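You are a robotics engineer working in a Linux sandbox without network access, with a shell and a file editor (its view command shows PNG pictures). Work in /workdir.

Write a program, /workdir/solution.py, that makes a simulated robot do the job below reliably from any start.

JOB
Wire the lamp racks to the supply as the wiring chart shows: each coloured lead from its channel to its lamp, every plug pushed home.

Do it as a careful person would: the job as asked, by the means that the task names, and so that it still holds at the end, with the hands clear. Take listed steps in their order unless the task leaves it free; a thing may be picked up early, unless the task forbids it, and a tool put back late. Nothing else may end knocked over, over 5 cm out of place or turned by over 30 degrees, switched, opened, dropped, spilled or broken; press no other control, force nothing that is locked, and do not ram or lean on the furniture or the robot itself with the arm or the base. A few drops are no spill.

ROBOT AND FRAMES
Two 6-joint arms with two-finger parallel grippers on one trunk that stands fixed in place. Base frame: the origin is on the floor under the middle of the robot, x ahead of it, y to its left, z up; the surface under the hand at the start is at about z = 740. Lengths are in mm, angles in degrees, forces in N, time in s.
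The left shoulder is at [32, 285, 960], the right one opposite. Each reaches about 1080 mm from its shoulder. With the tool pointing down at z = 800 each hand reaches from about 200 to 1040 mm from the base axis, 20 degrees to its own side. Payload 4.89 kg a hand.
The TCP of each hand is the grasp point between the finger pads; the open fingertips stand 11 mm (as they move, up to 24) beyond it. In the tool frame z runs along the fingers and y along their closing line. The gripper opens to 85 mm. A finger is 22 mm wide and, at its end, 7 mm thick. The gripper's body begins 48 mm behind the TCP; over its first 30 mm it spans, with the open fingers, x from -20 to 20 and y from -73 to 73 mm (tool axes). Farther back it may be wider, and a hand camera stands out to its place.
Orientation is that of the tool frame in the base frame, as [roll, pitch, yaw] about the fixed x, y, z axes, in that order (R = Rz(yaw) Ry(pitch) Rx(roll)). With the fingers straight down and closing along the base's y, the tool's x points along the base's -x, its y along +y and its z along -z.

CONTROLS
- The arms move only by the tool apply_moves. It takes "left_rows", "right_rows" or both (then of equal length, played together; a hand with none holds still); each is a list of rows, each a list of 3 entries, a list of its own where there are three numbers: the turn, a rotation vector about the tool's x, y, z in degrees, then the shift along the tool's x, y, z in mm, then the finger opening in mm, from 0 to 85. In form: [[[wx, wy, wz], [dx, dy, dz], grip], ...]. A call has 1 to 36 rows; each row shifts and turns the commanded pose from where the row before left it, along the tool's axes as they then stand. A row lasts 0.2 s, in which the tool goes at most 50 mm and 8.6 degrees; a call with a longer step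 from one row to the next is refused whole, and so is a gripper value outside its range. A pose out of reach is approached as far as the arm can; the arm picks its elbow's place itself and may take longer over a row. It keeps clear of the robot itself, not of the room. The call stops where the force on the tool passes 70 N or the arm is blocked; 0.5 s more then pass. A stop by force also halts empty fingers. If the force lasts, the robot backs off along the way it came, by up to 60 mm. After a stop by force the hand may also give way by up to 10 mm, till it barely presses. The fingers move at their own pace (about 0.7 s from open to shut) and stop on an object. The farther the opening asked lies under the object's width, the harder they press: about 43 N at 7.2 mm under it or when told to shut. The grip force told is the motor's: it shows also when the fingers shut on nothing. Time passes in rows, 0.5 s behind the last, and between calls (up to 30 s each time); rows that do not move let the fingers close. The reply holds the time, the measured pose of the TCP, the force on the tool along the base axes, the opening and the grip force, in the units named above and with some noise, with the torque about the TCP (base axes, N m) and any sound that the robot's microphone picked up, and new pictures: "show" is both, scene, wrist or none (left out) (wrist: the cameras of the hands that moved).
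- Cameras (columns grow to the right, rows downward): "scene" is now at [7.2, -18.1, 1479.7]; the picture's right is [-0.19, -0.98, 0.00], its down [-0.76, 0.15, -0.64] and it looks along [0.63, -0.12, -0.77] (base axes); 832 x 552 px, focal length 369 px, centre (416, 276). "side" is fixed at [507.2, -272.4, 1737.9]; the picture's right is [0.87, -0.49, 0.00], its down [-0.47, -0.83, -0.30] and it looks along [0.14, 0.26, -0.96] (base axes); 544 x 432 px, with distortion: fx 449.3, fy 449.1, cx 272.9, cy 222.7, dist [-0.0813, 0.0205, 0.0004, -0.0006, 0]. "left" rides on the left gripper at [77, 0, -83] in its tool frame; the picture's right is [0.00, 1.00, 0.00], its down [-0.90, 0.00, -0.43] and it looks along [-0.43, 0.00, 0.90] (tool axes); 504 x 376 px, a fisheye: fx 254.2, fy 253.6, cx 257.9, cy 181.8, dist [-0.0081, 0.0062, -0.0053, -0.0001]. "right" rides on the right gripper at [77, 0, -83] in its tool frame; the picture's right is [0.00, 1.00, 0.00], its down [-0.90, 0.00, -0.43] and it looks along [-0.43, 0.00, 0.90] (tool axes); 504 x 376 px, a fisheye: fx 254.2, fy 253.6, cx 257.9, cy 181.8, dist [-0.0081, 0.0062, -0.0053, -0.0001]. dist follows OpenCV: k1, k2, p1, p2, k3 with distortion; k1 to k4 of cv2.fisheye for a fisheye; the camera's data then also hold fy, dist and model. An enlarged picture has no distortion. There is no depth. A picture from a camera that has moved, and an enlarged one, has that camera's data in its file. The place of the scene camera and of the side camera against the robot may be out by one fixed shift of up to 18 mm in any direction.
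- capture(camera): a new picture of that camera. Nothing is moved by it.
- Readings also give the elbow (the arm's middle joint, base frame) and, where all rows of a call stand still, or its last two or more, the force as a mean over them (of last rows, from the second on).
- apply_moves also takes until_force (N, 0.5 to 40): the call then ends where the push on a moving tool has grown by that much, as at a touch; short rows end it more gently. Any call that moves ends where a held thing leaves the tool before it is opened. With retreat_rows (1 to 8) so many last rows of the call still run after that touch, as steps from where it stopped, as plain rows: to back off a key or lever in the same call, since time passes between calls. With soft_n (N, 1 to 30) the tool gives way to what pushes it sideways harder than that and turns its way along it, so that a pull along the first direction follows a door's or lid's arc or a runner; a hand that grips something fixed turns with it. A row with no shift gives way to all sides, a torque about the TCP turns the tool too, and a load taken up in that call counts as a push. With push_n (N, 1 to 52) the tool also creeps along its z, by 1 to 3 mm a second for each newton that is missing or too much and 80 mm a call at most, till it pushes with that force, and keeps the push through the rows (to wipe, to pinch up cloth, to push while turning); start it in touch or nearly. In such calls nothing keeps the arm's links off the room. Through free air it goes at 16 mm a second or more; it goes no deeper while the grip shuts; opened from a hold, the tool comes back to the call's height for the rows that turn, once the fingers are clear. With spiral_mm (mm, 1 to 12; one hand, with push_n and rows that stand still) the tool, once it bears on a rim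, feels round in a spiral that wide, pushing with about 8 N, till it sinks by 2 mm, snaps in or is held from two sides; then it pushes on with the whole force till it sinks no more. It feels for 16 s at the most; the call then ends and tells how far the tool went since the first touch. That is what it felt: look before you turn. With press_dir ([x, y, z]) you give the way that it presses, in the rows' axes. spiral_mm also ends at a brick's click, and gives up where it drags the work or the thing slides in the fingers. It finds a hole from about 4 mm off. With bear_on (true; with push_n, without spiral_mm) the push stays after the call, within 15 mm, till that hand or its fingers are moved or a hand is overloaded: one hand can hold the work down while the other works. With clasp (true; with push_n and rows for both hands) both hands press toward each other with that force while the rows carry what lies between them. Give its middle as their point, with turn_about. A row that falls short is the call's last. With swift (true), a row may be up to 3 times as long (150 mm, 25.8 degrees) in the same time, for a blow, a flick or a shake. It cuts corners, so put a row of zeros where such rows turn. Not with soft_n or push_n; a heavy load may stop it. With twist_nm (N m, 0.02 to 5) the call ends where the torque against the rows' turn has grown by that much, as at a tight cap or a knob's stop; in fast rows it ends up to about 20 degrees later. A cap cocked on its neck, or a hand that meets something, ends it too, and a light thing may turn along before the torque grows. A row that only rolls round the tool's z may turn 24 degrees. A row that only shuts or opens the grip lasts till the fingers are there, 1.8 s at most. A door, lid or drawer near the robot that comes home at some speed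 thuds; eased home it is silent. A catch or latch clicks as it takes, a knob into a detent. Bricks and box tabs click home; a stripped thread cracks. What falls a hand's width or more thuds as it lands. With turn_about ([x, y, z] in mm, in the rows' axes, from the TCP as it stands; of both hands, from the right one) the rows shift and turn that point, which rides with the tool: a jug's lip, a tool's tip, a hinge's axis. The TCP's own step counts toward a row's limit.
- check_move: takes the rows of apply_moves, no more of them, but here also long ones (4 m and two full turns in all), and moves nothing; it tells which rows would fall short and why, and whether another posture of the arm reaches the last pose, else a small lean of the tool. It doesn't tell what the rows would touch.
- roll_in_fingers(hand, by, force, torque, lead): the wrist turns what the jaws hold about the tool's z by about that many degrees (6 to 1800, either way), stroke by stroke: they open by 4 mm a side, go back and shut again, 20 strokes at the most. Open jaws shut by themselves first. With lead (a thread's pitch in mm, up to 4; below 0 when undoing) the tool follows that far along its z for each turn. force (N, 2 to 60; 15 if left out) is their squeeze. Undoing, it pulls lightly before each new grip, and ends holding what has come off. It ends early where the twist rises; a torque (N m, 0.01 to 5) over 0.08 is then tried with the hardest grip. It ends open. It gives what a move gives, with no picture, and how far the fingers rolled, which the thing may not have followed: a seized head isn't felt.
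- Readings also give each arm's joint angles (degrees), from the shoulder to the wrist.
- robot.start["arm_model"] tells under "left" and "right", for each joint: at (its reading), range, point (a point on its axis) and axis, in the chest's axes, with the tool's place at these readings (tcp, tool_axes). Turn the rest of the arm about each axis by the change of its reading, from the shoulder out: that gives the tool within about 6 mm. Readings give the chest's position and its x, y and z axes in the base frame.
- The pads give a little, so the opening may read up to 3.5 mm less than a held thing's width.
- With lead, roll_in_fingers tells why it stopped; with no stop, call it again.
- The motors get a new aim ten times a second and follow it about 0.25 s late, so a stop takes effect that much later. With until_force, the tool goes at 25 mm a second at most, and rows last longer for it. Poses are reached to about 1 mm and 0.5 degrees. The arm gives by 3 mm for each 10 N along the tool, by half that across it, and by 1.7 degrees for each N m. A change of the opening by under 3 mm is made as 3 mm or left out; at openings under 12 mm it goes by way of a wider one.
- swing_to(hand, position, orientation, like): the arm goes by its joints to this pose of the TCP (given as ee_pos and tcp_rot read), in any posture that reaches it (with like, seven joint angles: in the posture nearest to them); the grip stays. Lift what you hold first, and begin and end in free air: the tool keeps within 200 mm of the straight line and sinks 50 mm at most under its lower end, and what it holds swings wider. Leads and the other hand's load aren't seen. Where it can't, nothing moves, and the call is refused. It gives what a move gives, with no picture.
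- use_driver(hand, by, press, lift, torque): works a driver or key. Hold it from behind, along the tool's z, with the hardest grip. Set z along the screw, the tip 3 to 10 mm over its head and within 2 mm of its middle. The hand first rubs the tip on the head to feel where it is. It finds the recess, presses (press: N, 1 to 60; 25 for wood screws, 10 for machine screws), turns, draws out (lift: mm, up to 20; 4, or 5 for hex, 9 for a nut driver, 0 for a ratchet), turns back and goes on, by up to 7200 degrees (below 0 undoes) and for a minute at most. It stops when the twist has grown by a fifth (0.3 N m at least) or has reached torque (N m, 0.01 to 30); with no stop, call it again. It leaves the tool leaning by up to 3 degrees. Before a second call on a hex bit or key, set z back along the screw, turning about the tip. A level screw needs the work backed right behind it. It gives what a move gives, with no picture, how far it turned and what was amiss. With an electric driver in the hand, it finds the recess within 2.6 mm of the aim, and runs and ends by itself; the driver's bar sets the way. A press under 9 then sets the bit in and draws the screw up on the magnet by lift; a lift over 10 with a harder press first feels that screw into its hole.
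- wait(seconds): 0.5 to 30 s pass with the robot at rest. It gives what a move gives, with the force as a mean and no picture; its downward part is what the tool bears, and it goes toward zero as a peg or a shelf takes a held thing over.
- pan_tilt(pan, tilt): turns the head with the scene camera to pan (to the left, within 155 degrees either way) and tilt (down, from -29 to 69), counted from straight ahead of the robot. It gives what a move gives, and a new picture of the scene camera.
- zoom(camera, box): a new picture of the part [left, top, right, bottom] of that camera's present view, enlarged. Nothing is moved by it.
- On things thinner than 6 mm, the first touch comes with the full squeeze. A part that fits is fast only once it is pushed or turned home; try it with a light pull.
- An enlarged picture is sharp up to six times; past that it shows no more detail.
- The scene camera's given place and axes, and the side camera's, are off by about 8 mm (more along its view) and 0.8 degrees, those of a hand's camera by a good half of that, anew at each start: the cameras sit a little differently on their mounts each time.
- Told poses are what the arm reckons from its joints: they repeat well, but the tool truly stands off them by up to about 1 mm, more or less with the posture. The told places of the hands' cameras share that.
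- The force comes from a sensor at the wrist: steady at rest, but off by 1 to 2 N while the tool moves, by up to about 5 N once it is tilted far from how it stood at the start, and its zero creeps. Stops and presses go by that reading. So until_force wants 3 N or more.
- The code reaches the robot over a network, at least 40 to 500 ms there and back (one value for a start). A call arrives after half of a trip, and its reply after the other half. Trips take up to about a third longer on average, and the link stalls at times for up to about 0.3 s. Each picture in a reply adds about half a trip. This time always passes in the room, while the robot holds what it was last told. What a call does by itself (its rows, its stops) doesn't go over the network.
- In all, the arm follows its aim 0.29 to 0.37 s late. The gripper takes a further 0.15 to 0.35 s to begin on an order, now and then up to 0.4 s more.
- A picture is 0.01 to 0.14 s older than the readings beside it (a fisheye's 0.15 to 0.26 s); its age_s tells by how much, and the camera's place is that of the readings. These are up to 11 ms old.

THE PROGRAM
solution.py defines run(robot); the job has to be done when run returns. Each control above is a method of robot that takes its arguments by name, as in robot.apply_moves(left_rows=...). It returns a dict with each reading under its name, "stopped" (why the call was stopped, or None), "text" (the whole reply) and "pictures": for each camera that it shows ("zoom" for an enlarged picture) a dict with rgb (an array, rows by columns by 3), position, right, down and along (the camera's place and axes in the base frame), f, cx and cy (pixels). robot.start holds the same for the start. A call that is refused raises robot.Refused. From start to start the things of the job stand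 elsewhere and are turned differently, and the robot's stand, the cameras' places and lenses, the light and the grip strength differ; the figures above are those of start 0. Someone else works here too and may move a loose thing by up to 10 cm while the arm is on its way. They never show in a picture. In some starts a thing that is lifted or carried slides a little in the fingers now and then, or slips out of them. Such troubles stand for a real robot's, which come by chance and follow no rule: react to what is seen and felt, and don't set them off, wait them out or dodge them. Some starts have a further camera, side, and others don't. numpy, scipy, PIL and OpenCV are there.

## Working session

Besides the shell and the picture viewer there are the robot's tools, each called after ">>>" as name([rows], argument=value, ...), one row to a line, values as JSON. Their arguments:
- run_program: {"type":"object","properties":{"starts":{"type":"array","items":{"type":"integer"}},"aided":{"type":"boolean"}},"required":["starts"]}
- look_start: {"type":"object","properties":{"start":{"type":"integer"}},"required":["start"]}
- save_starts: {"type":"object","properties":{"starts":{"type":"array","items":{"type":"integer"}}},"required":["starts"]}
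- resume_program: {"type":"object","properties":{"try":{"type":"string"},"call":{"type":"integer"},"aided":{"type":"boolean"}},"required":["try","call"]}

Start 0 reads:
time: 0.0
left_ee_pos: [529.3, 185.1, 1121.2]
left_tcp_rot: [180.0, 0.0, -180.0]
left_force: [0.0, 0.0, 0.0]
left_wrist_torque: [0.0, 0.0, 0.0]
left_opening: 85.1
left_gripper_force: 0.0
left_joint angles: [11.8, 2.1, 0.0, 91.0, 93.2, 90.0, 11.8]
left_elbow: [73.9, 409.8, 1385.1]
right_ee_pos: [545.1, -263.0, 1119.9]
right_tcp_rot: [-180.0, 0.0, -180.0]
right_force: [0.0, 0.0, 0.0]
right_wrist_torque: [0.0, 0.0, 0.0]
right_opening: 85.1
right_gripper_force: 0.1
right_joint angles: [2.7, 0.1, 0.0, 93.3, 93.4, 90.0, 2.7]
right_elbow: [60.0, -413.1, 1385.0]
chest position: [-0.0, 0.1, 960.0]
chest axes: [[1.0, -0.0002, 0.0], [0.0002, 1.0, 0.0], [0.0, 0.0, 1.0]]
head pan, tilt: [-11.0, 50.3]
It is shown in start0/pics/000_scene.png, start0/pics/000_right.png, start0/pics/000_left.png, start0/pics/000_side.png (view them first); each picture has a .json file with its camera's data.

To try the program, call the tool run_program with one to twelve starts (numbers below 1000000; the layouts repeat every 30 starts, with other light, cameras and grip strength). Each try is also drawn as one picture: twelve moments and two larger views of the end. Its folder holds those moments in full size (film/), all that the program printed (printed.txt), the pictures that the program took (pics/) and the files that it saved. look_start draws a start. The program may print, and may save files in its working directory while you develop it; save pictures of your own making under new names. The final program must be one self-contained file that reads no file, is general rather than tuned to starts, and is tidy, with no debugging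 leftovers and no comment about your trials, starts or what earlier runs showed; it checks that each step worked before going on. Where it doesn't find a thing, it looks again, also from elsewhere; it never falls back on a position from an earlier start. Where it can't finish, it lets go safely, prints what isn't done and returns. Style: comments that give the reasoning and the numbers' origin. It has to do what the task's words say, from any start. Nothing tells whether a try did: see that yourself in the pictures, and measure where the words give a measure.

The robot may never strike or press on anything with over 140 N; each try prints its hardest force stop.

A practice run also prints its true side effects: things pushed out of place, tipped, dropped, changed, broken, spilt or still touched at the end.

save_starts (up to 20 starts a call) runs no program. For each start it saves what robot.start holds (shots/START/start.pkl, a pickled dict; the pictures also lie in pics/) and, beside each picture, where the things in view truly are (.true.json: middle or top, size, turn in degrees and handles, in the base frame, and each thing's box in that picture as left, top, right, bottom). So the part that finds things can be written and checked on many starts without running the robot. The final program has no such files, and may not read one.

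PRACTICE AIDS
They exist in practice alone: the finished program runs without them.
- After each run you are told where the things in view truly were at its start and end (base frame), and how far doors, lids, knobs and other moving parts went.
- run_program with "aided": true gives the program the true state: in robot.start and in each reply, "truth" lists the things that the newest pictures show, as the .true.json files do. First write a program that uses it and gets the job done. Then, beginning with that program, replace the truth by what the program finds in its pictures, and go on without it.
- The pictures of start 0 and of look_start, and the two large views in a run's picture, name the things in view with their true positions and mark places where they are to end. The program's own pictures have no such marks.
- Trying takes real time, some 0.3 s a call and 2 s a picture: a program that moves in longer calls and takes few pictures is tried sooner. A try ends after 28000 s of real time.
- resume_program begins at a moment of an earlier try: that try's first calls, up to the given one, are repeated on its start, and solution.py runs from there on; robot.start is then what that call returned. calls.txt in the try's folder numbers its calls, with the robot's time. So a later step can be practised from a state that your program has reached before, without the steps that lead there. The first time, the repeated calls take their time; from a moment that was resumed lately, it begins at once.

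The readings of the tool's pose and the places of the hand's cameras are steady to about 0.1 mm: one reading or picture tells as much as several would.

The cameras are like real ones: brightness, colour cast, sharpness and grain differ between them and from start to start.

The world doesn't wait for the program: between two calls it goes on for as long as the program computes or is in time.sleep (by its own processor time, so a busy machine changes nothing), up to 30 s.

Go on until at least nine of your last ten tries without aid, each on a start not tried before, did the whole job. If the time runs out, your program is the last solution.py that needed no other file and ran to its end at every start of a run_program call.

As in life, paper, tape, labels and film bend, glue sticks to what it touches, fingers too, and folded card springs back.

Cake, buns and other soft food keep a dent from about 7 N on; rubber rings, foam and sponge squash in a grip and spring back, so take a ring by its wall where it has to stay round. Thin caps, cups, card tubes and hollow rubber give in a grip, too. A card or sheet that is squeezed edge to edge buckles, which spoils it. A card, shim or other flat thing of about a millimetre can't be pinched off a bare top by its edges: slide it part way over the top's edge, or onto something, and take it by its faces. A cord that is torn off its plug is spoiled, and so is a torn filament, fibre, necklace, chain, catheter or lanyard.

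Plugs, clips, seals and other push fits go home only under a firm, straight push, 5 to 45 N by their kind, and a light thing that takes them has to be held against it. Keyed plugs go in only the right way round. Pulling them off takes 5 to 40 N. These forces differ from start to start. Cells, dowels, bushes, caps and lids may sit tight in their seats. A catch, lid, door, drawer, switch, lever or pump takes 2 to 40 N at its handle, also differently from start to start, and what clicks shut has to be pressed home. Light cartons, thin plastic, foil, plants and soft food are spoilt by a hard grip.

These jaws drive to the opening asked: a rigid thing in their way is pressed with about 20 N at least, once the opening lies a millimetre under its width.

```bash
cd /workdir; ls -laR . | head -50; cat start0/pics/*.json; nproc; free -g
```

```text
.:
total 16
drwxr-xr-x  4 agent agent 4096 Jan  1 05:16 .
drwxr-xr-x 22 root  root  4096 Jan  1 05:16 ..
drwxr-xr-x  2 agent agent 4096 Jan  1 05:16 pics
drwxr-xr-x  3 agent agent 4096 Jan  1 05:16 start0

./pics:
total 8
drwxr-xr-x 2 agent agent 4096 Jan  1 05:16 .
drwxr-xr-x 4 agent agent 4096 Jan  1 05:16 ..

./start0:
total 12
drwxr-xr-x 3 agent agent 4096 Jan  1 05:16 .
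drwxr-xr-x 4 agent agent 4096 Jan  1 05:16 ..
drwxr-xr-x 2 agent agent 4096 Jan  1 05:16 pics

./start0/pics:
total 1644
drwxr-xr-x 2 agent agent   4096 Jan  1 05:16 .
drwxr-xr-x 3 agent agent   4096 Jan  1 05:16 ..
-rw-r--r-- 1 agent agent    273 Jan  1  1970 000_left.json
-rw-r--r-- 1 agent agent 310233 Jan  1  1970 000_left.png
-rw-r--r-- 1 agent agent    272 Jan  1  1970 000_right.json
-rw-r--r-- 1 agent agent 247391 Jan  1  1970 000_right.png
-rw-r--r-- 1 agent agent    195 Jan  1  1970 000_scene.json
-rw-r--r-- 1 agent agent 722160 Jan  1  1970 000_scene.png
-rw-r--r-- 1 agent agent    274 Jan  1  1970 000_side.json
-rw-r--r-- 1 agent agent 372458 Jan  1  1970 000_side.png
{"position": [451.5, 184.4, 1203.4], "right": [0.0008, 1.0, -0.0004], "down": [0.9026, -0.0006, 0.4303], "along": [0.4303, -0.0008, -0.9026], "f": 254.2, "cx": 257.9, "cy": 181.8, "fy": 253.6, "dist": [-0.0081, 0.0062, -0.0053, -0.0001], "model": "fisheye", "age_s": 0.205}{"position": [469.1, -262.7, 1202.1], "right": [0.0005, 1.0, 0.0005], "down": [0.9027, -0.0006, 0.4302], "along": [0.4302, 0.0004, -0.9027], "f": 254.2, "cx": 257.9, "cy": 181.8, "fy": 253.6, "dist": [-0.0081, 0.0062, -0.0053, -0.0001], "model": "fisheye", "age_s": 0.231}{"position": [7.2, -18.1, 1479.7], "right": [-0.1912, -0.9816, 0.0], "down": [-0.7554, 0.1471, -0.6385], "along": [0.6267, -0.1221, -0.7696], "f": 368.6, "cx": 416.0, "cy": 276.0, "age_s": 0.091}{"position": [507.2, -272.4, 1737.9], "right": [0.8718, -0.4898, 0.0], "down": [-0.468, -0.833, -0.2951], "along": [0.1446, 0.2573, -0.9555], "f": 449.3, "cx": 272.9, "cy": 222.7, "fy": 449.1, "dist": [-0.0813, 0.0205, 0.0004, -0.0006, 0], "model": "radial", "age_s": 0.112}2
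               total        used        free      shared  buff/cache   available
Mem:               3           0           3           0           0           3
Swap:              0           0           0
```

View /workdir/start0/pics/000_scene.png

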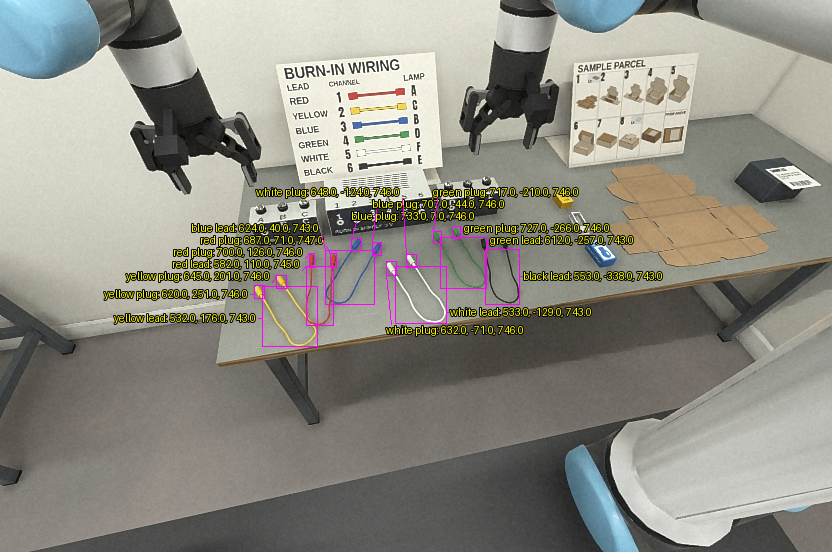

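View /workdir/start0/pics/000_right.png

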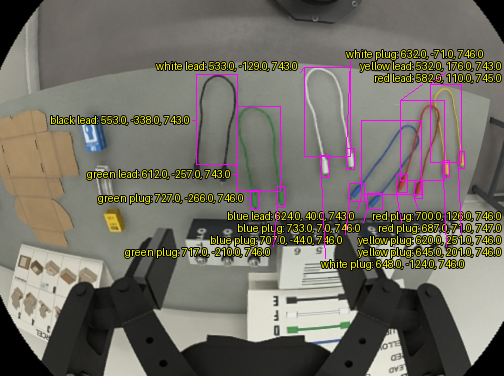

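View /workdir/start0/pics/000_left.png

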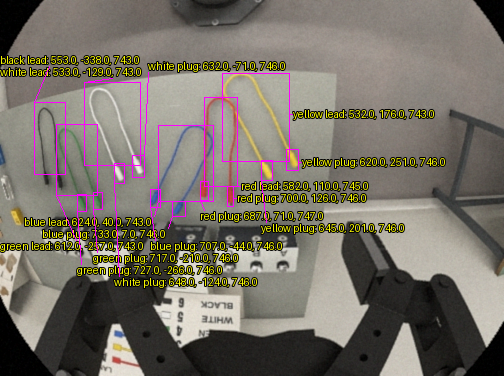

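View /workdir/start0/pics/000_side.png

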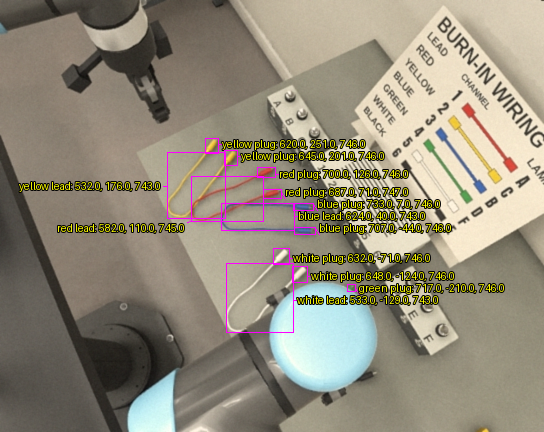

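>>> save_starts(starts=[0,1,2,3,4,5,6,7,8,9,10,11,12,13,14,15,16,17,18,19])

```text
shots/0: start.pkl, pics/000_scene.true.json, pics/000_right.true.json, pics/000_left.true.json, pics/000_side.true.json
shots/1: start.pkl, pics/000_scene.true.json, pics/000_right.true.json, pics/000_left.true.json, pics/000_side.true.json
shots/2: start.pkl, pics/000_scene.true.json, pics/000_right.true.json, pics/000_left.true.json, pics/000_side.true.json
shots/3: start.pkl, pics/000_scene.true.json, pics/000_right.true.json, pics/000_left.true.json, pics/000_side.true.json
shots/4: start.pkl, pics/000_scene.true.json, pics/000_right.true.json, pics/000_left.true.json, pics/000_side.true.json
shots/5: start.pkl, pics/000_scene.true.json, pics/000_right.true.json, pics/000_left.true.json, pics/000_side.true.json
shots/6: start.pkl, pics/000_scene.true.json, pics/000_right.true.json, pics/000_left.true.json, pics/000_side.true.json
shots/7: start.pkl, pics/000_scene.true.json, pics/000_right.true.json, pics/000_left.true.json, pics/000_side.true.json
shots/8: start.pkl, pics/000_scene.true.json, pics/000_right.true.json, pics/000_left.true.json, pics/000_side.true.json
shots/9: start.pkl, pics/000_scene.true.json, pics/000_right.true.json, pics/000_left.true.json, pics/000_side.true.json
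shots/10: start.pkl, pics/000_scene.true.json, pics/000_right.true.json, pics/000_left.true.json, pics/000_side.true.json
shots/11: start.pkl, pics/000_scene.true.json, pics/000_right.true.json, pics/000_left.true.json, pics/000_side.true.json
shots/12: start.pkl, pics/000_scene.true.json, pics/000_right.true.json, pics/000_left.true.json, pics/000_side.true.json
shots/13: start.pkl, pics/000_scene.true.json, pics/000_right.true.json, pics/000_left.true.json, pics/000_side.true.json
shots/14: start.pkl, pics/000_scene.true.json, pics/000_right.true.json, pics/000_left.true.json, pics/000_side.true.json
shots/15: start.pkl, pics/000_scene.true.json, pics/000_right.true.json, pics/000_left.true.json, pics/000_side.true.json
shots/16: start.pkl, pics/000_scene.true.json, pics/000_right.true.json, pics/000_left.true.json, pics/000_side.true.json
shots/17: start.pkl, pics/000_scene.true.json, pics/000_right.true.json, pics/000_left.true.json, pics/000_side.true.json
shots/18: start.pkl, pics/000_scene.true.json, pics/000_right.true.json, pics/000_left.true.json, pics/000_side.true.json
shots/19: start.pkl, pics/000_scene.true.json, pics/000_right.true.json, pics/000_left.true.json, pics/000_side.true.json
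```

```bash
cd /workdir; ls -R shots | head -40; python3 -c "import cv2, numpy, scipy, PIL, sys; print(cv2.__version__, numpy.__version__, scipy.__version__, PIL.__version__, sys.version)"; pip list 2>/dev/null
```

```text
shots:
0
1
10
11
12
13
14
15
16
17
18
19
2
3
4
5
6
7
8
9

shots/0:
pics
start.pkl

shots/0/pics:
000_left.json
000_left.png
000_left.true.json
000_right.json
000_right.png
000_right.true.json
000_scene.json
000_scene.png
000_scene.true.json
000_side.json
000_side.png
000_side.true.json

4.12.0 2.3.5 1.16.1 12.3.0 3.13.15 (main, Aug  5 2026, 12:25:43) [GCC 15.3.0]
```

>>> save_starts(starts=[20,21,22,23,24,25,26,27,28,29])

```text
shots/20: start.pkl, pics/000_scene.true.json, pics/000_right.true.json, pics/000_left.true.json, pics/000_side.true.json
shots/21: start.pkl, pics/000_scene.true.json, pics/000_right.true.json, pics/000_left.true.json, pics/000_side.true.json
shots/22: start.pkl, pics/000_scene.true.json, pics/000_right.true.json, pics/000_left.true.json, pics/000_side.true.json
shots/23: start.pkl, pics/000_scene.true.json, pics/000_right.true.json, pics/000_left.true.json, pics/000_side.true.json
shots/24: start.pkl, pics/000_scene.true.json, pics/000_right.true.json, pics/000_left.true.json, pics/000_side.true.json
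shots/25: start.pkl, pics/000_scene.true.json, pics/000_right.true.json, pics/000_left.true.json, pics/000_side.true.json
shots/26: start.pkl, pics/000_scene.true.json, pics/000_right.true.json, pics/000_left.true.json, pics/000_side.true.json
shots/27: start.pkl, pics/000_scene.true.json, pics/000_right.true.json, pics/000_left.true.json, pics/000_side.true.json
shots/28: start.pkl, pics/000_scene.true.json, pics/000_right.true.json, pics/000_left.true.json, pics/000_side.true.json
shots/29: start.pkl, pics/000_scene.true.json, pics/000_right.true.json, pics/000_left.true.json, pics/000_side.true.json
```

```bash
cd /workdir; cat shots/0/pics/000_scene.true.json; echo; python3 -c "
import pickle
d=pickle.load(open('shots/0/start.pkl','rb'))
for k,v in d.items():
    if k=='pictures':
        for c,p in v.items(): print(c,{a:(b if a!='rgb' else b.shape) for a,b in p.items()})
    else: print(k,':',v)
"
```

```text
{"time_s": 0.0, "things": [{"name": "red lead", "centre": [582.0, 110.0, 745.0], "corners": [[679.0, 127.0, 746.0], [510.0, 134.0, 746.0], [505.0, 101.0, 745.0], [665.0, 74.0, 747.0]], "top_z": 747.0, "box": [306, 266, 333, 325]}, {"name": "red plug", "centre": [700.0, 126.0, 746.0], "size": [13.0, 13.0, 48.0], "yaw": -92.0, "tilt": 90, "foot_top_z": [740.0, 753.0], "box": [309, 253, 314, 267]}, {"name": "red plug", "centre": [687.0, 71.0, 747.0], "size": [13.0, 13.0, 48.0], "yaw": -100.0, "tilt": 89, "foot_top_z": [740.0, 754.0], "box": [330, 253, 336, 267]}, {"name": "yellow lead", "centre": [532.0, 176.0, 743.0], "corners": [[625.0, 191.0, 746.0], [600.0, 241.0, 746.0], [459.0, 162.0, 742.0], [481.0, 123.0, 742.0]], "top_z": 746.0, "box": [262, 286, 317, 346]}, {"name": "yellow plug", "centre": [620.0, 251.0, 746.0], "size": [13.0, 13.0, 48.0], "yaw": -64.0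, "tilt": 90, "foot_top_z": [740.0, 753.0], "box": [254, 285, 264, 298]}, {"name": "yellow plug", "centre": [645.0, 201.0, 746.0], "size": [13.0, 13.0, 48.0], "yaw": -64.0, "tilt": 90, "foot_top_z": [740.0, 753.0], "box": [276, 275, 286, 288]}, {"name": "blue lead", "centre": [624.0, 40.0, 743.0], "corners": [[715.0, 20.0, 746.0], [581.0, 95.0, 742.0], [554.0, 52.0, 742.0], [688.0, -33.0, 746.0]], "top_z": 746.0, "box": [325, 250, 374, 304]}, {"name": "blue plug", "centre": [733.0, 7.0, 746.0], "size": [13.0, 13.0, 48.0], "yaw": -125.0, "tilt": 90, "foot_top_z": [740.0, 753.0], "box": [351, 238, 361, 250]}, {"name": "blue plug", "centre": [707.0, -44.0, 746.0], "size": [13.0, 13.0, 48.0], "yaw": -121.0, "tilt": 90, "foot_top_z": [740.0, 753.0], "box": [372, 242, 381, 255]}, {"name": "green lead", "centre": [612.0, -257.0, 743.0], "corners": [[705.0, -269.0, 746.0], [696.0, -214.0, 746.0], [544.0, -247.0, 742.0], [544.0, -289.0, 742.0]], "top_z": 746.0, "box": [440, 237, 486, 288]}, {"name": "green plug", "centre": [717.0, -210.0, 746.0], "size": [13.0, 13.0, 48.0], "yaw": -80.0, "tilt": 90, "foot_top_z": [740.0, 753.0], "box": [433, 231, 441, 243]}, {"name": "green plug", "centre": [727.0, -266.0, 746.0], "size": [13.0, 13.0, 48.0], "yaw": -80.0, "tilt": 90, "foot_top_z": [740.0, 753.0], "box": [452, 226, 460, 238]}, {"name": "white lead", "centre": [533.0, -129.0, 743.0], "corners": [[627.0, -131.0, 746.0], [611.0, -77.0, 746.0], [464.0, -128.0, 742.0], [474.0, -171.0, 742.0]], "top_z": 746.0, "box": [395, 266, 446, 323]}, {"name": "white plug", "centre": [632.0, -71.0, 746.0], "size": [13.0, 13.0, 48.0], "yaw": -74.0, "tilt": 90, "foot_top_z": [740.0, 753.0], "box": [386, 261, 396, 275]}, {"name": "white plug", "centre": [648.0, -124.0, 746.0], "size": [13.0, 13.0, 48.0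], "yaw": -74.0, "tilt": 90, "foot_top_z": [740.0, 753.0], "box": [406, 254, 416, 267]}, {"name": "black lead", "centre": [553.0, -338.0, 743.0], "corners": [[647.0, -324.0, 746.0], [492.0, -307.0, 742.0], [479.0, -347.0, 742.0], [638.0, -379.0, 746.0]], "top_z": 746.0, "box": [485, 249, 519, 304]}]}
stopped : None
text : time: 0.0
left_ee_pos: [529.3, 185.1, 1121.2]
left_tcp_rot: [180.0, 0.0, -180.0]
left_force: [0.0, 0.0, 0.0]
left_wrist_torque: [0.0, 0.0, 0.0]
left_opening: 85.1
left_gripper_force: 0.0
left_joint angles: [11.8, 2.1, 0.0, 91.0, 93.2, 90.0, 11.8]
left_elbow: [73.9, 409.8, 1385.1]
right_ee_pos: [545.1, -263.0, 1119.9]
right_tcp_rot: [-180.0, 0.0, -180.0]
right_force: [0.0, 0.0, 0.0]
right_wrist_torque: [0.0, 0.0, 0.0]
right_opening: 85.1
right_gripper_force: 0.1
right_joint angles: [2.7, 0.1, 0.0, 93.3, 93.4, 90.0, 2.7]
right_elbow: [60.0, -413.1, 1385.0]
chest position: [-0.0, 0.1, 960.0]
chest axes: [[1.0, -0.0002, 0.0], [0.0002, 1.0, 0.0], [0.0, 0.0, 1.0]]
head pan, tilt: [-11.0, 50.3]
time : 0.0
left_ee_pos : [529.3, 185.1, 1121.2]
left_tcp_rot : [180.0, 0.0, -180.0]
left_force : [0.0, 0.0, 0.0]
left_wrist_torque : [0.0, 0.0, 0.0]
left_opening : 85.1
left_gripper_force : 0.0
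left_joint angles : [11.8, 2.1, 0.0, 91.0, 93.2, 90.0, 11.8]
left_elbow : [73.9, 409.8, 1385.1]
right_ee_pos : [545.1, -263.0, 1119.9]
right_tcp_rot : [-180.0, 0.0, -180.0]
right_force : [0.0, 0.0, 0.0]
right_wrist_torque : [0.0, 0.0, 0.0]
right_opening : 85.1
right_gripper_force : 0.1
right_joint angles : [2.7, 0.1, 0.0, 93.3, 93.4, 90.0, 2.7]
right_elbow : [60.0, -413.1, 1385.0]
chest position : [-0.0, 0.1, 960.0]
chest axes : [[1.0, -0.0002, 0.0], [0.0002, 1.0, 0.0], [0.0, 0.0, 1.0]]
head pan, tilt : [-11.0, 50.3]
scene {'position': array([   7.2,  -18.1, 1479.7]), 'right': array([-0.1912, -0.9816,  0.    ]), 'down': array([-0.7554,  0.1471, -0.6385]), 'along': array([ 0.6267, -0.1221, -0.7696]), 'f': 368.6, 'cx': 416.0, 'cy': 276.0, 'age_s': 0.091, 'rgb': (552, 832, 3)}
right {'position': array([ 469.1, -262.7, 1202.1]), 'right': array([5.e-04, 1.e+00, 5.e-04]), 'down': array([ 9.027e-01, -6.000e-04,  4.302e-01]), 'along': array([ 4.302e-01,  4.000e-04, -9.027e-01]), 'f': 254.2, 'cx': 257.9, 'cy': 181.8, 'fy': 253.6, 'dist': array([-0.0081,  0.0062, -0.0053, -0.0001]), 'model': 'fisheye', 'age_s': 0.231, 'rgb': (376, 504, 3)}
left {'position': array([ 451.5,  184.4, 1203.4]), 'right': array([ 8.e-04,  1.e+00, -4.e-04]), 'down': array([ 9.026e-01, -6.000e-04,  4.303e-01]), 'along': array([ 4.303e-01, -8.000e-04, -9.026e-01]), 'f': 254.2, 'cx': 257.9, 'cy': 181.8, 'fy': 253.6, 'dist': array([-0.0081,  0.0062, -0.0053, -0.0001]), 'model': 'fisheye', 'age_s': 0.205, 'rgb': (376, 504, 3)}
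side {'position': array([ 507.2, -272.4, 1737.9]), 'right': array([ 0.8718, -0.4898,  0.    ]), 'down': array([-0.468 , -0.833 , -0.2951]), 'along': array([ 0.1446,  0.2573, -0.9555]), 'f': 449.3, 'cx': 272.9, 'cy': 222.7, 'fy': 449.1, 'dist': array([-0.0813,  0.0205,  0.0004, -0.0006,  0.    ]), 'model': 'radial', 'age_s': 0.112, 'rgb': (432, 544, 3)}
arm_model : {'left': {'at': [11.8, 2.12, 0.0, 91.02, 93.17, 89.98, 11.77], 'range': [[-170.0, 170.0], [-95.0, 112.0], [0.0, 0.0], [2.0, 164.0], [-66.0, 273.0], [-170.0, 170.0], [-175.0, 175.0]], 'point': [[60.0, 420.0, 0.0], [31.8, 284.9, 0.0], [31.8, 284.9, 0.0], [74.0, 409.9, 424.7], [457.1, 329.9, 403.2], [431.1, 205.6, 403.2], [529.1, 185.1, 303.2]], 'axis': [[0.0, 0.0, -1.0], [0.2045, 0.9789, 0.0], [0.0, 0.0, 0.0], [0.2045, 0.9789, 0.0], [-0.2045, -0.9789, 0.0], [0.9789, -0.2045, 0.0004], [-0.0003, 0.0004, 1.0]], 'slides': [False, False, False, False, False, False, False], 'tcp': [529.1, 185.0, 161.2], 'tool_axes': [[-1.0, 0.0005, -0.0003], [0.0005, 1.0, -0.0004], [0.0003, -0.0004, -1.0]]}, 'right': {'at': [2.71, 0.1, 0.0, 93.28, 93.39, 89.98, 2.72], 'range': [[-170.0, 170.0], [-95.0, 112.0], [0.0, 0.0], [2.0, 164.0], [-66.0, 273.0], [-170.0, 170.0], [-175.0, 175.0]], 'point': [[60.0, -420.0, 0.0], [53.5, -282.2, 0.0], [53.5, -282.2, 0.0], [60.4, -413.0, 425.0], [451.3, -394.4, 401.9], [445.3, -267.6, 401.9], [545.2, -262.8, 301.9]], 'axis': [[0.0, 0.0, 1.0], [-0.0474, 0.9989, 0.0], [0.0, 0.0, 0.0], [-0.0474, 0.9989, 0.0], [0.0474, -0.9989, 0.0], [-0.9989, -0.0474, -0.0002], [0.0001, 0.0003, -1.0]], 'slides': [False, False, False, False, False, False, False], 'tcp': [545.2, -262.8, 159.8], 'tool_axes': [[-1.0, 0.0001, -0.0001], [0.0001, 1.0, 0.0003], [0.0001, 0.0003, -1.0]]}}
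```

View /workdir/shots/0/pics/000_scene.png

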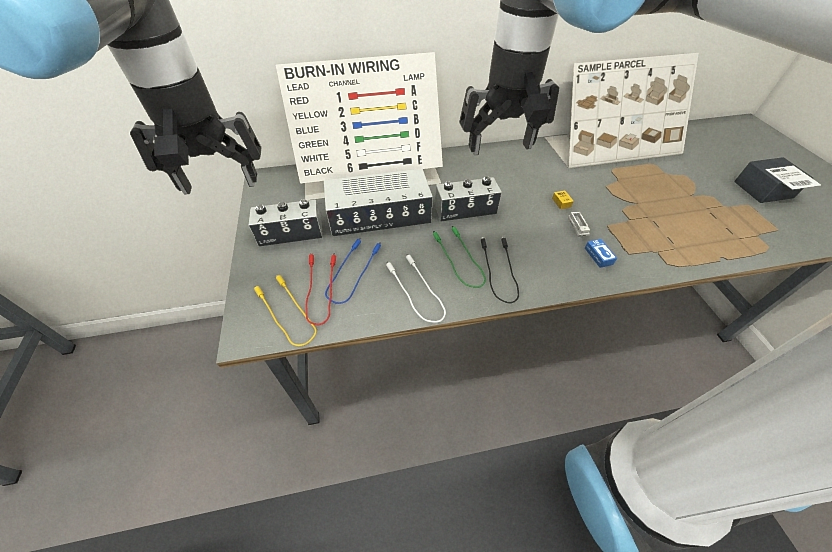

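```bash
cd /workdir; mkdir -p v; cat > mont.py <<'E'
import cv2, numpy as np, sys
def mont(ims, cols, out):
    h=max(i.shape[0] for i in ims); w=max(i.shape[1] for i in ims)
    rows=(len(ims)+cols-1)//cols
    M=np.zeros((rows*h,cols*w,3),np.uint8)
    for k,i in enumerate(ims):
        M[k//cols*h:k//cols*h+i.shape[0],k%cols*w:k%cols*w+i.shape[1]]=i
    cv2.imwrite(out,M)
E
python3 -c "
from mont import *
for g in range(5):
    ims=[]
    for s in range(g*6,g*6+6):
        i=cv2.imread(f'shots/{s}/pics/000_scene.png'); cv2.putText(i,str(s),(10,540),0,1,(0,255,255),2); ims.append(i)
    mont(ims,2,f'v/sc{g}.png')
"; ls shots/*/pics/000_side.png | wc -l
```

```text
30
```

View /workdir/v/sc0.png

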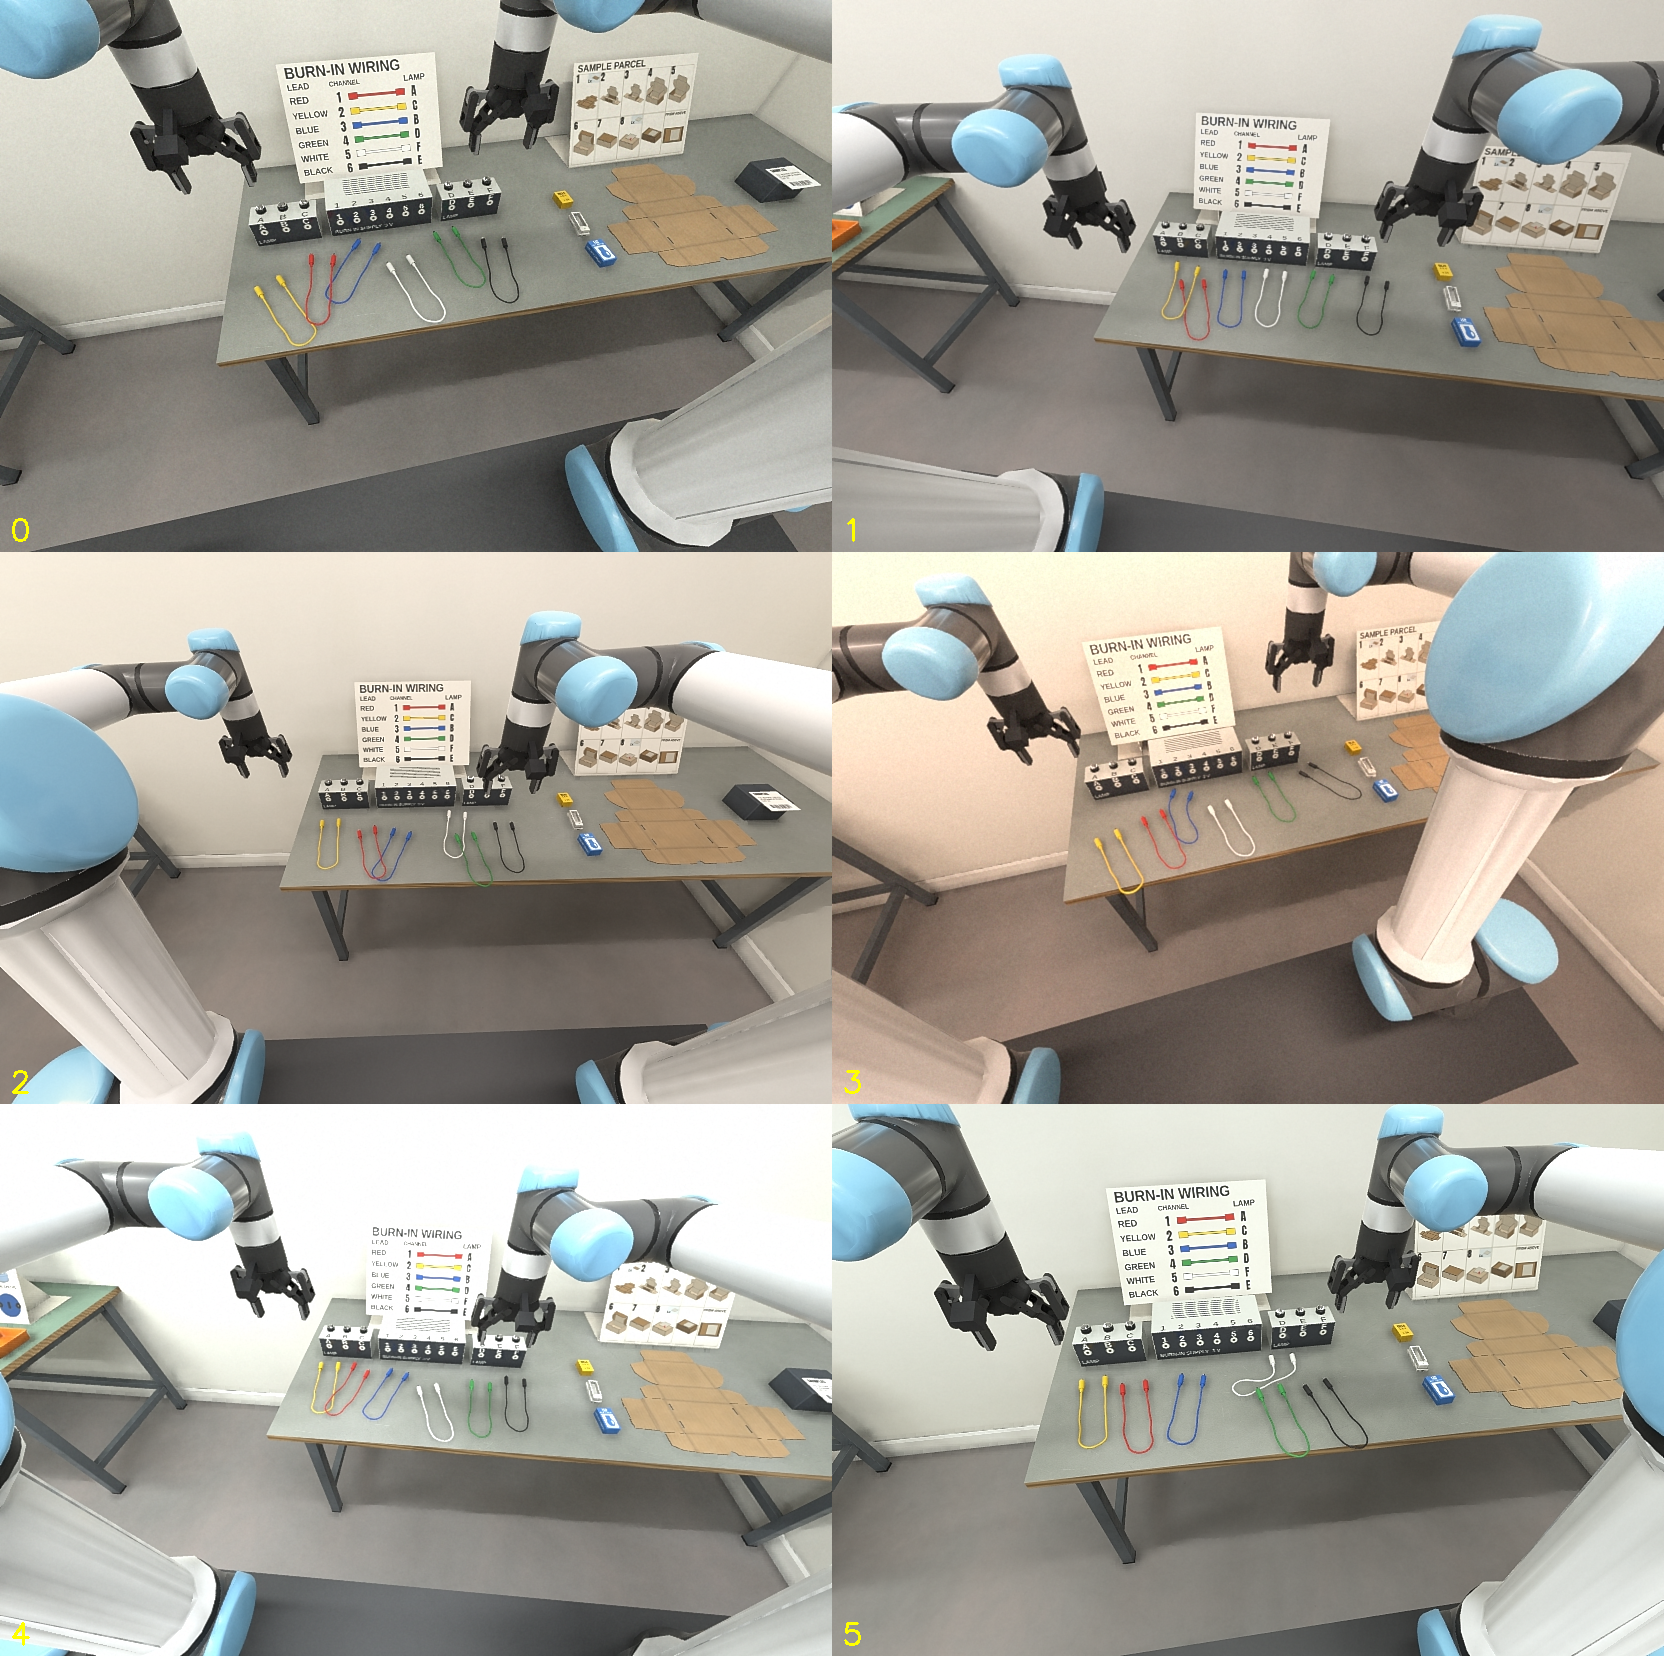

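View /workdir/v/sc1.png

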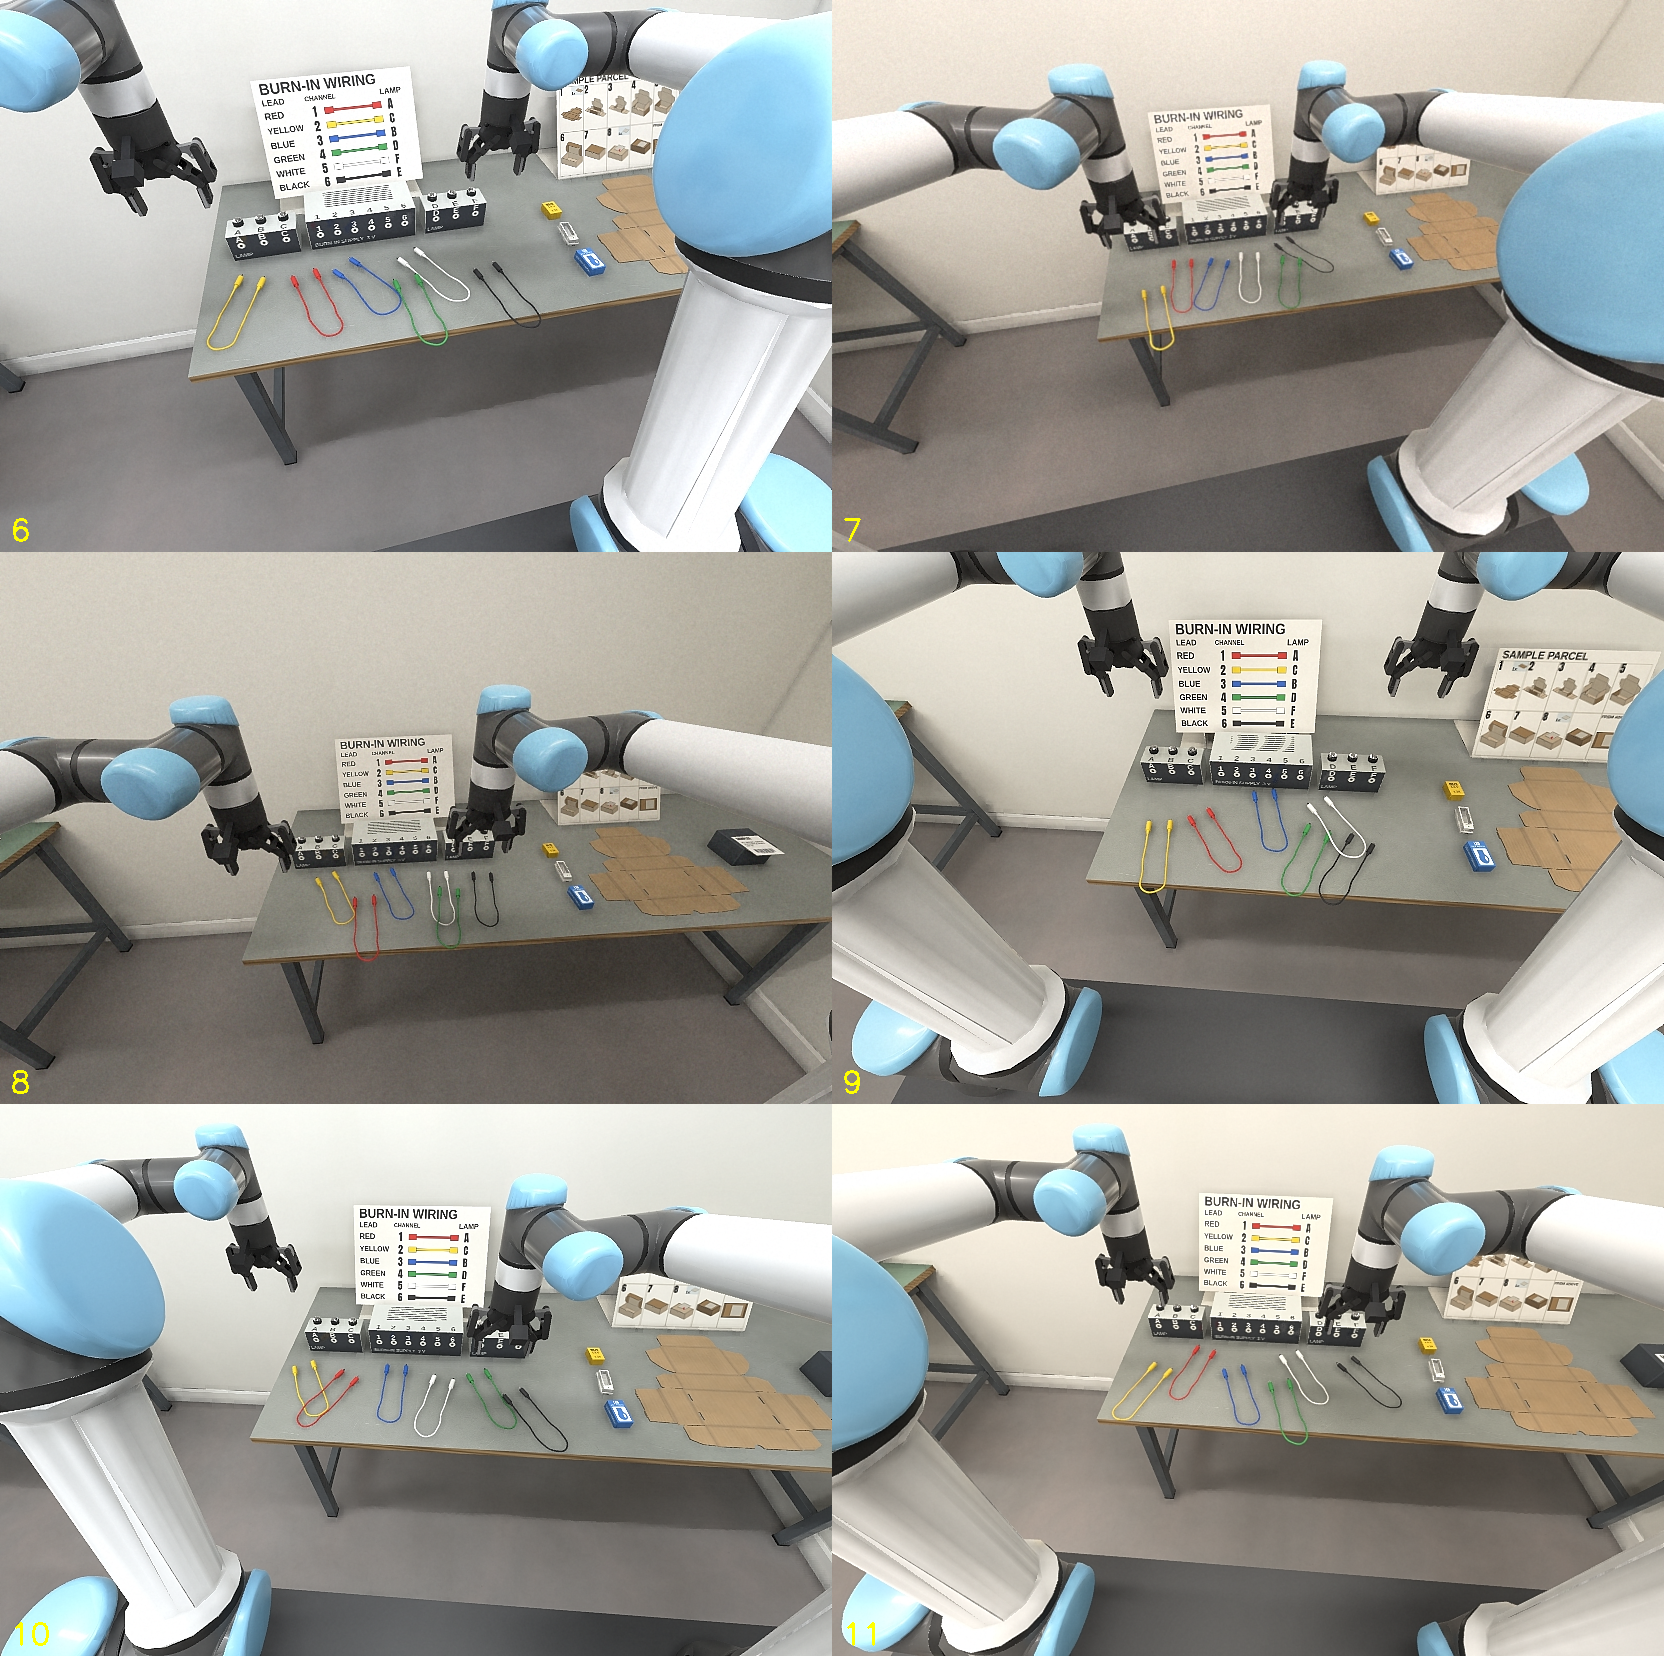

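```bash
cd /workdir; cat > geo.py <<'E'
import numpy as np, cv2, pickle, json
def project(p,P):
    P=np.asarray(P,float); d=P-np.asarray(p['position'])
    x=d@np.asarray(p['right']); y=d@np.asarray(p['down']); z=d@np.asarray(p['along'])
    f=p['f']; fy=p.get('fy',f); m=p.get('model')
    if m=='fisheye':
        r=np.hypot(x,y); th=np.arctan2(r,z); k=p['dist']
        td=th*(1+k[0]*th**2+k[1]*th**4+k[2]*th**6+k[3]*th**8); s=td/np.maximum(r,1e-9)
        return np.stack([p['cx']+f*x*s,p['cy']+fy*y*s],-1)
    a=x/z;b=y/z
    if m=='radial':
        k=p['dist'];r2=a*a+b*b;g=1+k[0]*r2+k[1]*r2*r2+k[4]*r2**3
        a,b=a*g+2*k[2]*a*b+k[3]*(r2+2*a*a),b*g+k[2]*(r2+2*b*b)+2*k[3]*a*b
    return np.stack([p['cx']+f*a,p['cy']+fy*b],-1)
def start(s): return pickle.load(open(f'shots/{s}/start.pkl','rb'))
def truth(s):
    out={}
    for c in ('scene','left','right','side'):
        try: T=json.load(open(f'shots/{s}/pics/000_{c}.true.json'))['things']
        except FileNotFoundError: continue
        for t in T: out[(t['name'],tuple(t['centre']))]=t
    return list(out.values())
E
python3 -c "
from mont import *; from geo import *
ims=[]
for s in range(12,30):
    d=start(s);p=d['pictures']['scene']; c=project(p,[760,-50,790]).astype(int)
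    i=cv2.imread(f'shots/{s}/pics/000_scene.png'); i=cv2.copyMakeBorder(i,200,200,200,200,0)[c[1]+200-150:c[1]+200+150,c[0]+200-200:c[0]+200+200].copy(); cv2.putText(i,str(s),(10,290),0,1,(0,255,255),2); ims.append(i)
mont(ims,4,f'v/a.png')
names=set()
for s in range(30):
    T=truth(s); d=start(s)
    names|={t['name'] for t in T}
    P=np.array([t['centre'] for t in T if 'plug' in t['name']]); Y=[t['yaw'] for t in T if 'plug' in t['name']]
    print(s,len(P),P.min(0),P.max(0),min(Y),max(Y),d['left_ee_pos'],d['right_ee_pos'],d['chest position'],d['head pan, tilt'],round(d['pictures']['scene']['f']),d['pictures']['left']['f'],d['pictures']['left'].get('model'),d['pictures']['left']['rgb'].shape)
print(names)
"
```

```text
0 10 [ 620. -266.  746.] [733. 251. 747.] -125.0 -64.0 [529.3, 185.1, 1121.2] [545.1, -263.0, 1119.9] [-0.0, 0.1, 960.0] [-11.0, 50.3] 369 254.2 fisheye (376, 504, 3)
1 10 [ 702. -133.  746.] [789. 333. 746.] -104.0 -69.0 [492.5, 352.7, 1068.2] [523.9, -199.3, 1111.5] [0.0, -0.0, 959.8] [7.5, 44.8] 350 254.2 fisheye (376, 504, 3)
2 10 [ 717. -205.  746.] [834. 301. 747.] -110.0 -77.0 [664.1, 350.6, 1052.0] [522.0, -203.9, 1098.5] [0.2, 0.1, 960.2] [-1.9, 44.1] 320 254.2 fisheye (376, 504, 3)
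3 10 [ 604. -294.  746.] [739. 247. 746.] -115.0 -71.0 [619.8, 236.7, 1035.9] [654.2, -311.4, 1093.3] [-0.0, 0.1, 960.0] [-15.0, 51.4] 319 254.2 fisheye (376, 504, 3)
4 10 [ 694. -192.  746.] [783. 355. 746.] -111.0 -74.0 [558.4, 304.9, 1101.6] [540.0, -149.5, 1079.7] [0.2, 0.1, 960.0] [3.9, 45.0] 327 254.2 fisheye (376, 504, 3)
5 10 [ 670. -236.  746.] [783. 301. 747.] -100.0 -81.0 [505.6, 244.0, 1102.0] [594.3, -305.0, 1045.8] [-0.1, -0.2, 960.1] [-7.3, 45.7] 404 254.2 fisheye (376, 504, 3)
6 10 [ 701. -203.  746.] [805. 247. 746.] -108.0 -53.0 [605.6, 224.5, 1105.7] [662.6, -313.8, 1055.9] [0.2, -0.1, 959.9] [-12.4, 45.4] 421 254.2 fisheye (376, 504, 3)
7 10 [ 675. -334.  746.] [788. 158. 747.] -112.0 -83.0 [549.6, 109.4, 1057.2] [584.2, -255.6, 1039.6] [-0.0, -0.1, 960.0] [-11.1, 46.4] 323 254.2 fisheye (376, 504, 3)
8 10 [ 712. -203.  746.] [834. 226. 746.] -100.0 -63.0 [509.2, 234.2, 1080.5] [527.2, -189.8, 1083.0] [-0.1, -0.0, 960.2] [-5.3, 35.8] 336 254.2 fisheye (376, 504, 3)
9 10 [ 559. -163.  746.] [700. 315. 746.] -112.0 -57.0 [604.8, 269.6, 1111.6] [657.1, -272.2, 1099.1] [0.1, -0.0, 960.0] [4.1, 51.0] 356 254.2 fisheye (376, 504, 3)
10 10 [ 703. -136.  746.] [763. 433. 747.] -117.0 -62.0 [702.2, 390.7, 1054.6] [548.9, -113.4, 1025.8] [0.0, 0.0, 960.0] [3.2, 46.1] 352 254.2 fisheye (376, 504, 3)
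11 10 [ 639. -110.  746.] [776. 328. 746.] -112.0 -64.0 [593.7, 261.9, 1058.4] [533.5, -171.1, 1055.6] [0.0, 0.0, 959.9] [4.5, 47.6] 347 254.2 fisheye (376, 504, 3)
12 10 [ 625. -217.  746.] [778. 263. 746.] -123.0 -91.0 [565.7, 221.1, 1061.3] [509.5, -234.1, 1087.2] [0.1, 0.2, 960.0] [5.8, 46.8] 338 254.2 fisheye (376, 504, 3)
13 10 [ 734. -219.  746.] [840. 285. 747.] -106.0 -57.0 [556.3, 242.6, 1072.4] [606.6, -275.7, 1069.2] [0.1, 0.0, 960.0] [-2.6, 43.8] 373 254.2 fisheye (376, 504, 3)
14 10 [ 706. -148.  746.] [774. 367. 746.] -105.0 -79.0 [544.2, 350.2, 1052.4] [572.3, -165.3, 1066.4] [0.0, 0.1, 960.0] [8.8, 47.5] 402 254.2 fisheye (376, 504, 3)
15 10 [ 470. -262.  746.] [598. 256. 747.] -121.0 -68.0 [642.4, 297.4, 1060.2] [615.2, -362.6, 1078.5] [0.2, 0.1, 959.9] [-8.5, 54.5] 411 254.2 fisheye (376, 504, 3)
16 10 [ 720. -128.  746.] [810. 405. 746.] -90.0 -65.0 [548.0, 314.7, 1098.9] [551.8, -98.2, 1054.3] [0.0, 0.0, 960.0] [9.8, 44.9] 332 254.2 fisheye (376, 504, 3)
17 10 [ 703. -192.  746.] [838. 292. 747.] -117.0 -69.0 [667.6, 348.4, 1075.4] [590.4, -249.8, 1043.1] [-0.1, 0.0, 959.7] [3.1, 46.1] 370 254.2 fisheye (376, 504, 3)
18 10 [ 697. -195.  746.] [845. 177. 747.] -94.0 -63.0 [620.6, 268.5, 1109.5] [584.1, -317.7, 1037.5] [0.1, 0.1, 960.0] [-6.6, 44.8] 360 254.2 fisheye (376, 504, 3)
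19 10 [ 651. -246.  746.] [845. 169. 747.] -111.0 -77.0 [566.0, 198.7, 1078.3] [652.3, -319.7, 1079.8] [0.1, 0.1, 960.1] [-12.1, 48.4] 429 254.2 fisheye (376, 504, 3)
20 10 [ 585. -163.  746.] [697. 352. 747.] -117.0 -64.0 [642.8, 358.2, 1033.1] [546.7, -122.4, 1115.4] [-0.1, -0.0, 960.1] [0.0, 49.6] 344 254.2 fisheye (376, 504, 3)
21 10 [ 604. -254.  746.] [735. 147. 746.] -101.0 -59.0 [539.3, 152.4, 1104.4] [572.9, -315.9, 1100.1] [0.0, 0.0, 960.1] [-4.1, 48.4] 404 254.2 fisheye (376, 504, 3)
22 10 [ 675. -228.  746.] [792. 327. 747.] -117.0 163.0 [616.5, 310.2, 1077.0] [518.7, -212.5, 1118.6] [0.1, 0.1, 960.0] [-5.3, 46.6] 366 254.2 fisheye (376, 504, 3)
23 10 [ 685. -255.  746.] [776. 286. 746.] -120.0 -74.0 [542.8, 140.1, 1021.1] [660.1, -370.0, 1100.7] [0.1, 0.1, 959.9] [-6.7, 46.2] 333 254.2 fisheye (376, 504, 3)
24 10 [ 702. -243.  746.] [764. 307. 746.] -108.0 -86.0 [570.0, 203.4, 1051.1] [542.0, -142.7, 1103.8] [0.1, 0.1, 960.0] [-1.1, 46.0] 342 254.2 fisheye (376, 504, 3)
25 10 [ 649. -235.  746.] [735. 273. 747.] -104.0 -56.0 [531.6, 180.4, 1051.7] [574.5, -301.4, 1059.5] [0.0, -0.1, 960.0] [3.7, 47.8] 322 254.2 fisheye (376, 504, 3)
26 10 [ 719. -247.  746.] [842. 283. 747.] -109.0 -72.0 [510.6, 231.0, 1076.9] [527.0, -191.6, 1048.9] [0.2, 0.1, 960.0] [-0.2, 38.5] 365 254.2 fisheye (376, 504, 3)
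27 10 [ 677. -223.  746.] [779. 258. 746.] -112.0 -61.0 [514.2, 223.1, 1126.2] [589.4, -241.9, 1079.9] [-0.2, 0.1, 960.0] [-7.4, 46.7] 329 254.2 fisheye (376, 504, 3)
28 10 [ 682. -149.  746.] [829. 330. 746.] -125.0 -78.0 [632.4, 344.6, 1121.3] [608.5, -222.7, 1074.2] [-0.1, -0.1, 959.9] [2.9, 43.8] 313 254.2 fisheye (376, 504, 3)
29 10 [ 724. -278.  746.] [854. 242. 747.] -119.0 -60.0 [583.2, 226.3, 1122.8] [653.1, -283.9, 1056.4] [-0.1, -0.1, 960.0] [-6.9, 44.5] 351 254.2 fisheye (376, 504, 3)
{'white plug', 'green lead', 'blue plug', 'green plug', 'blue lead', 'yellow plug', 'red plug', 'black lead', 'white lead', 'yellow lead', 'red lead'}
```

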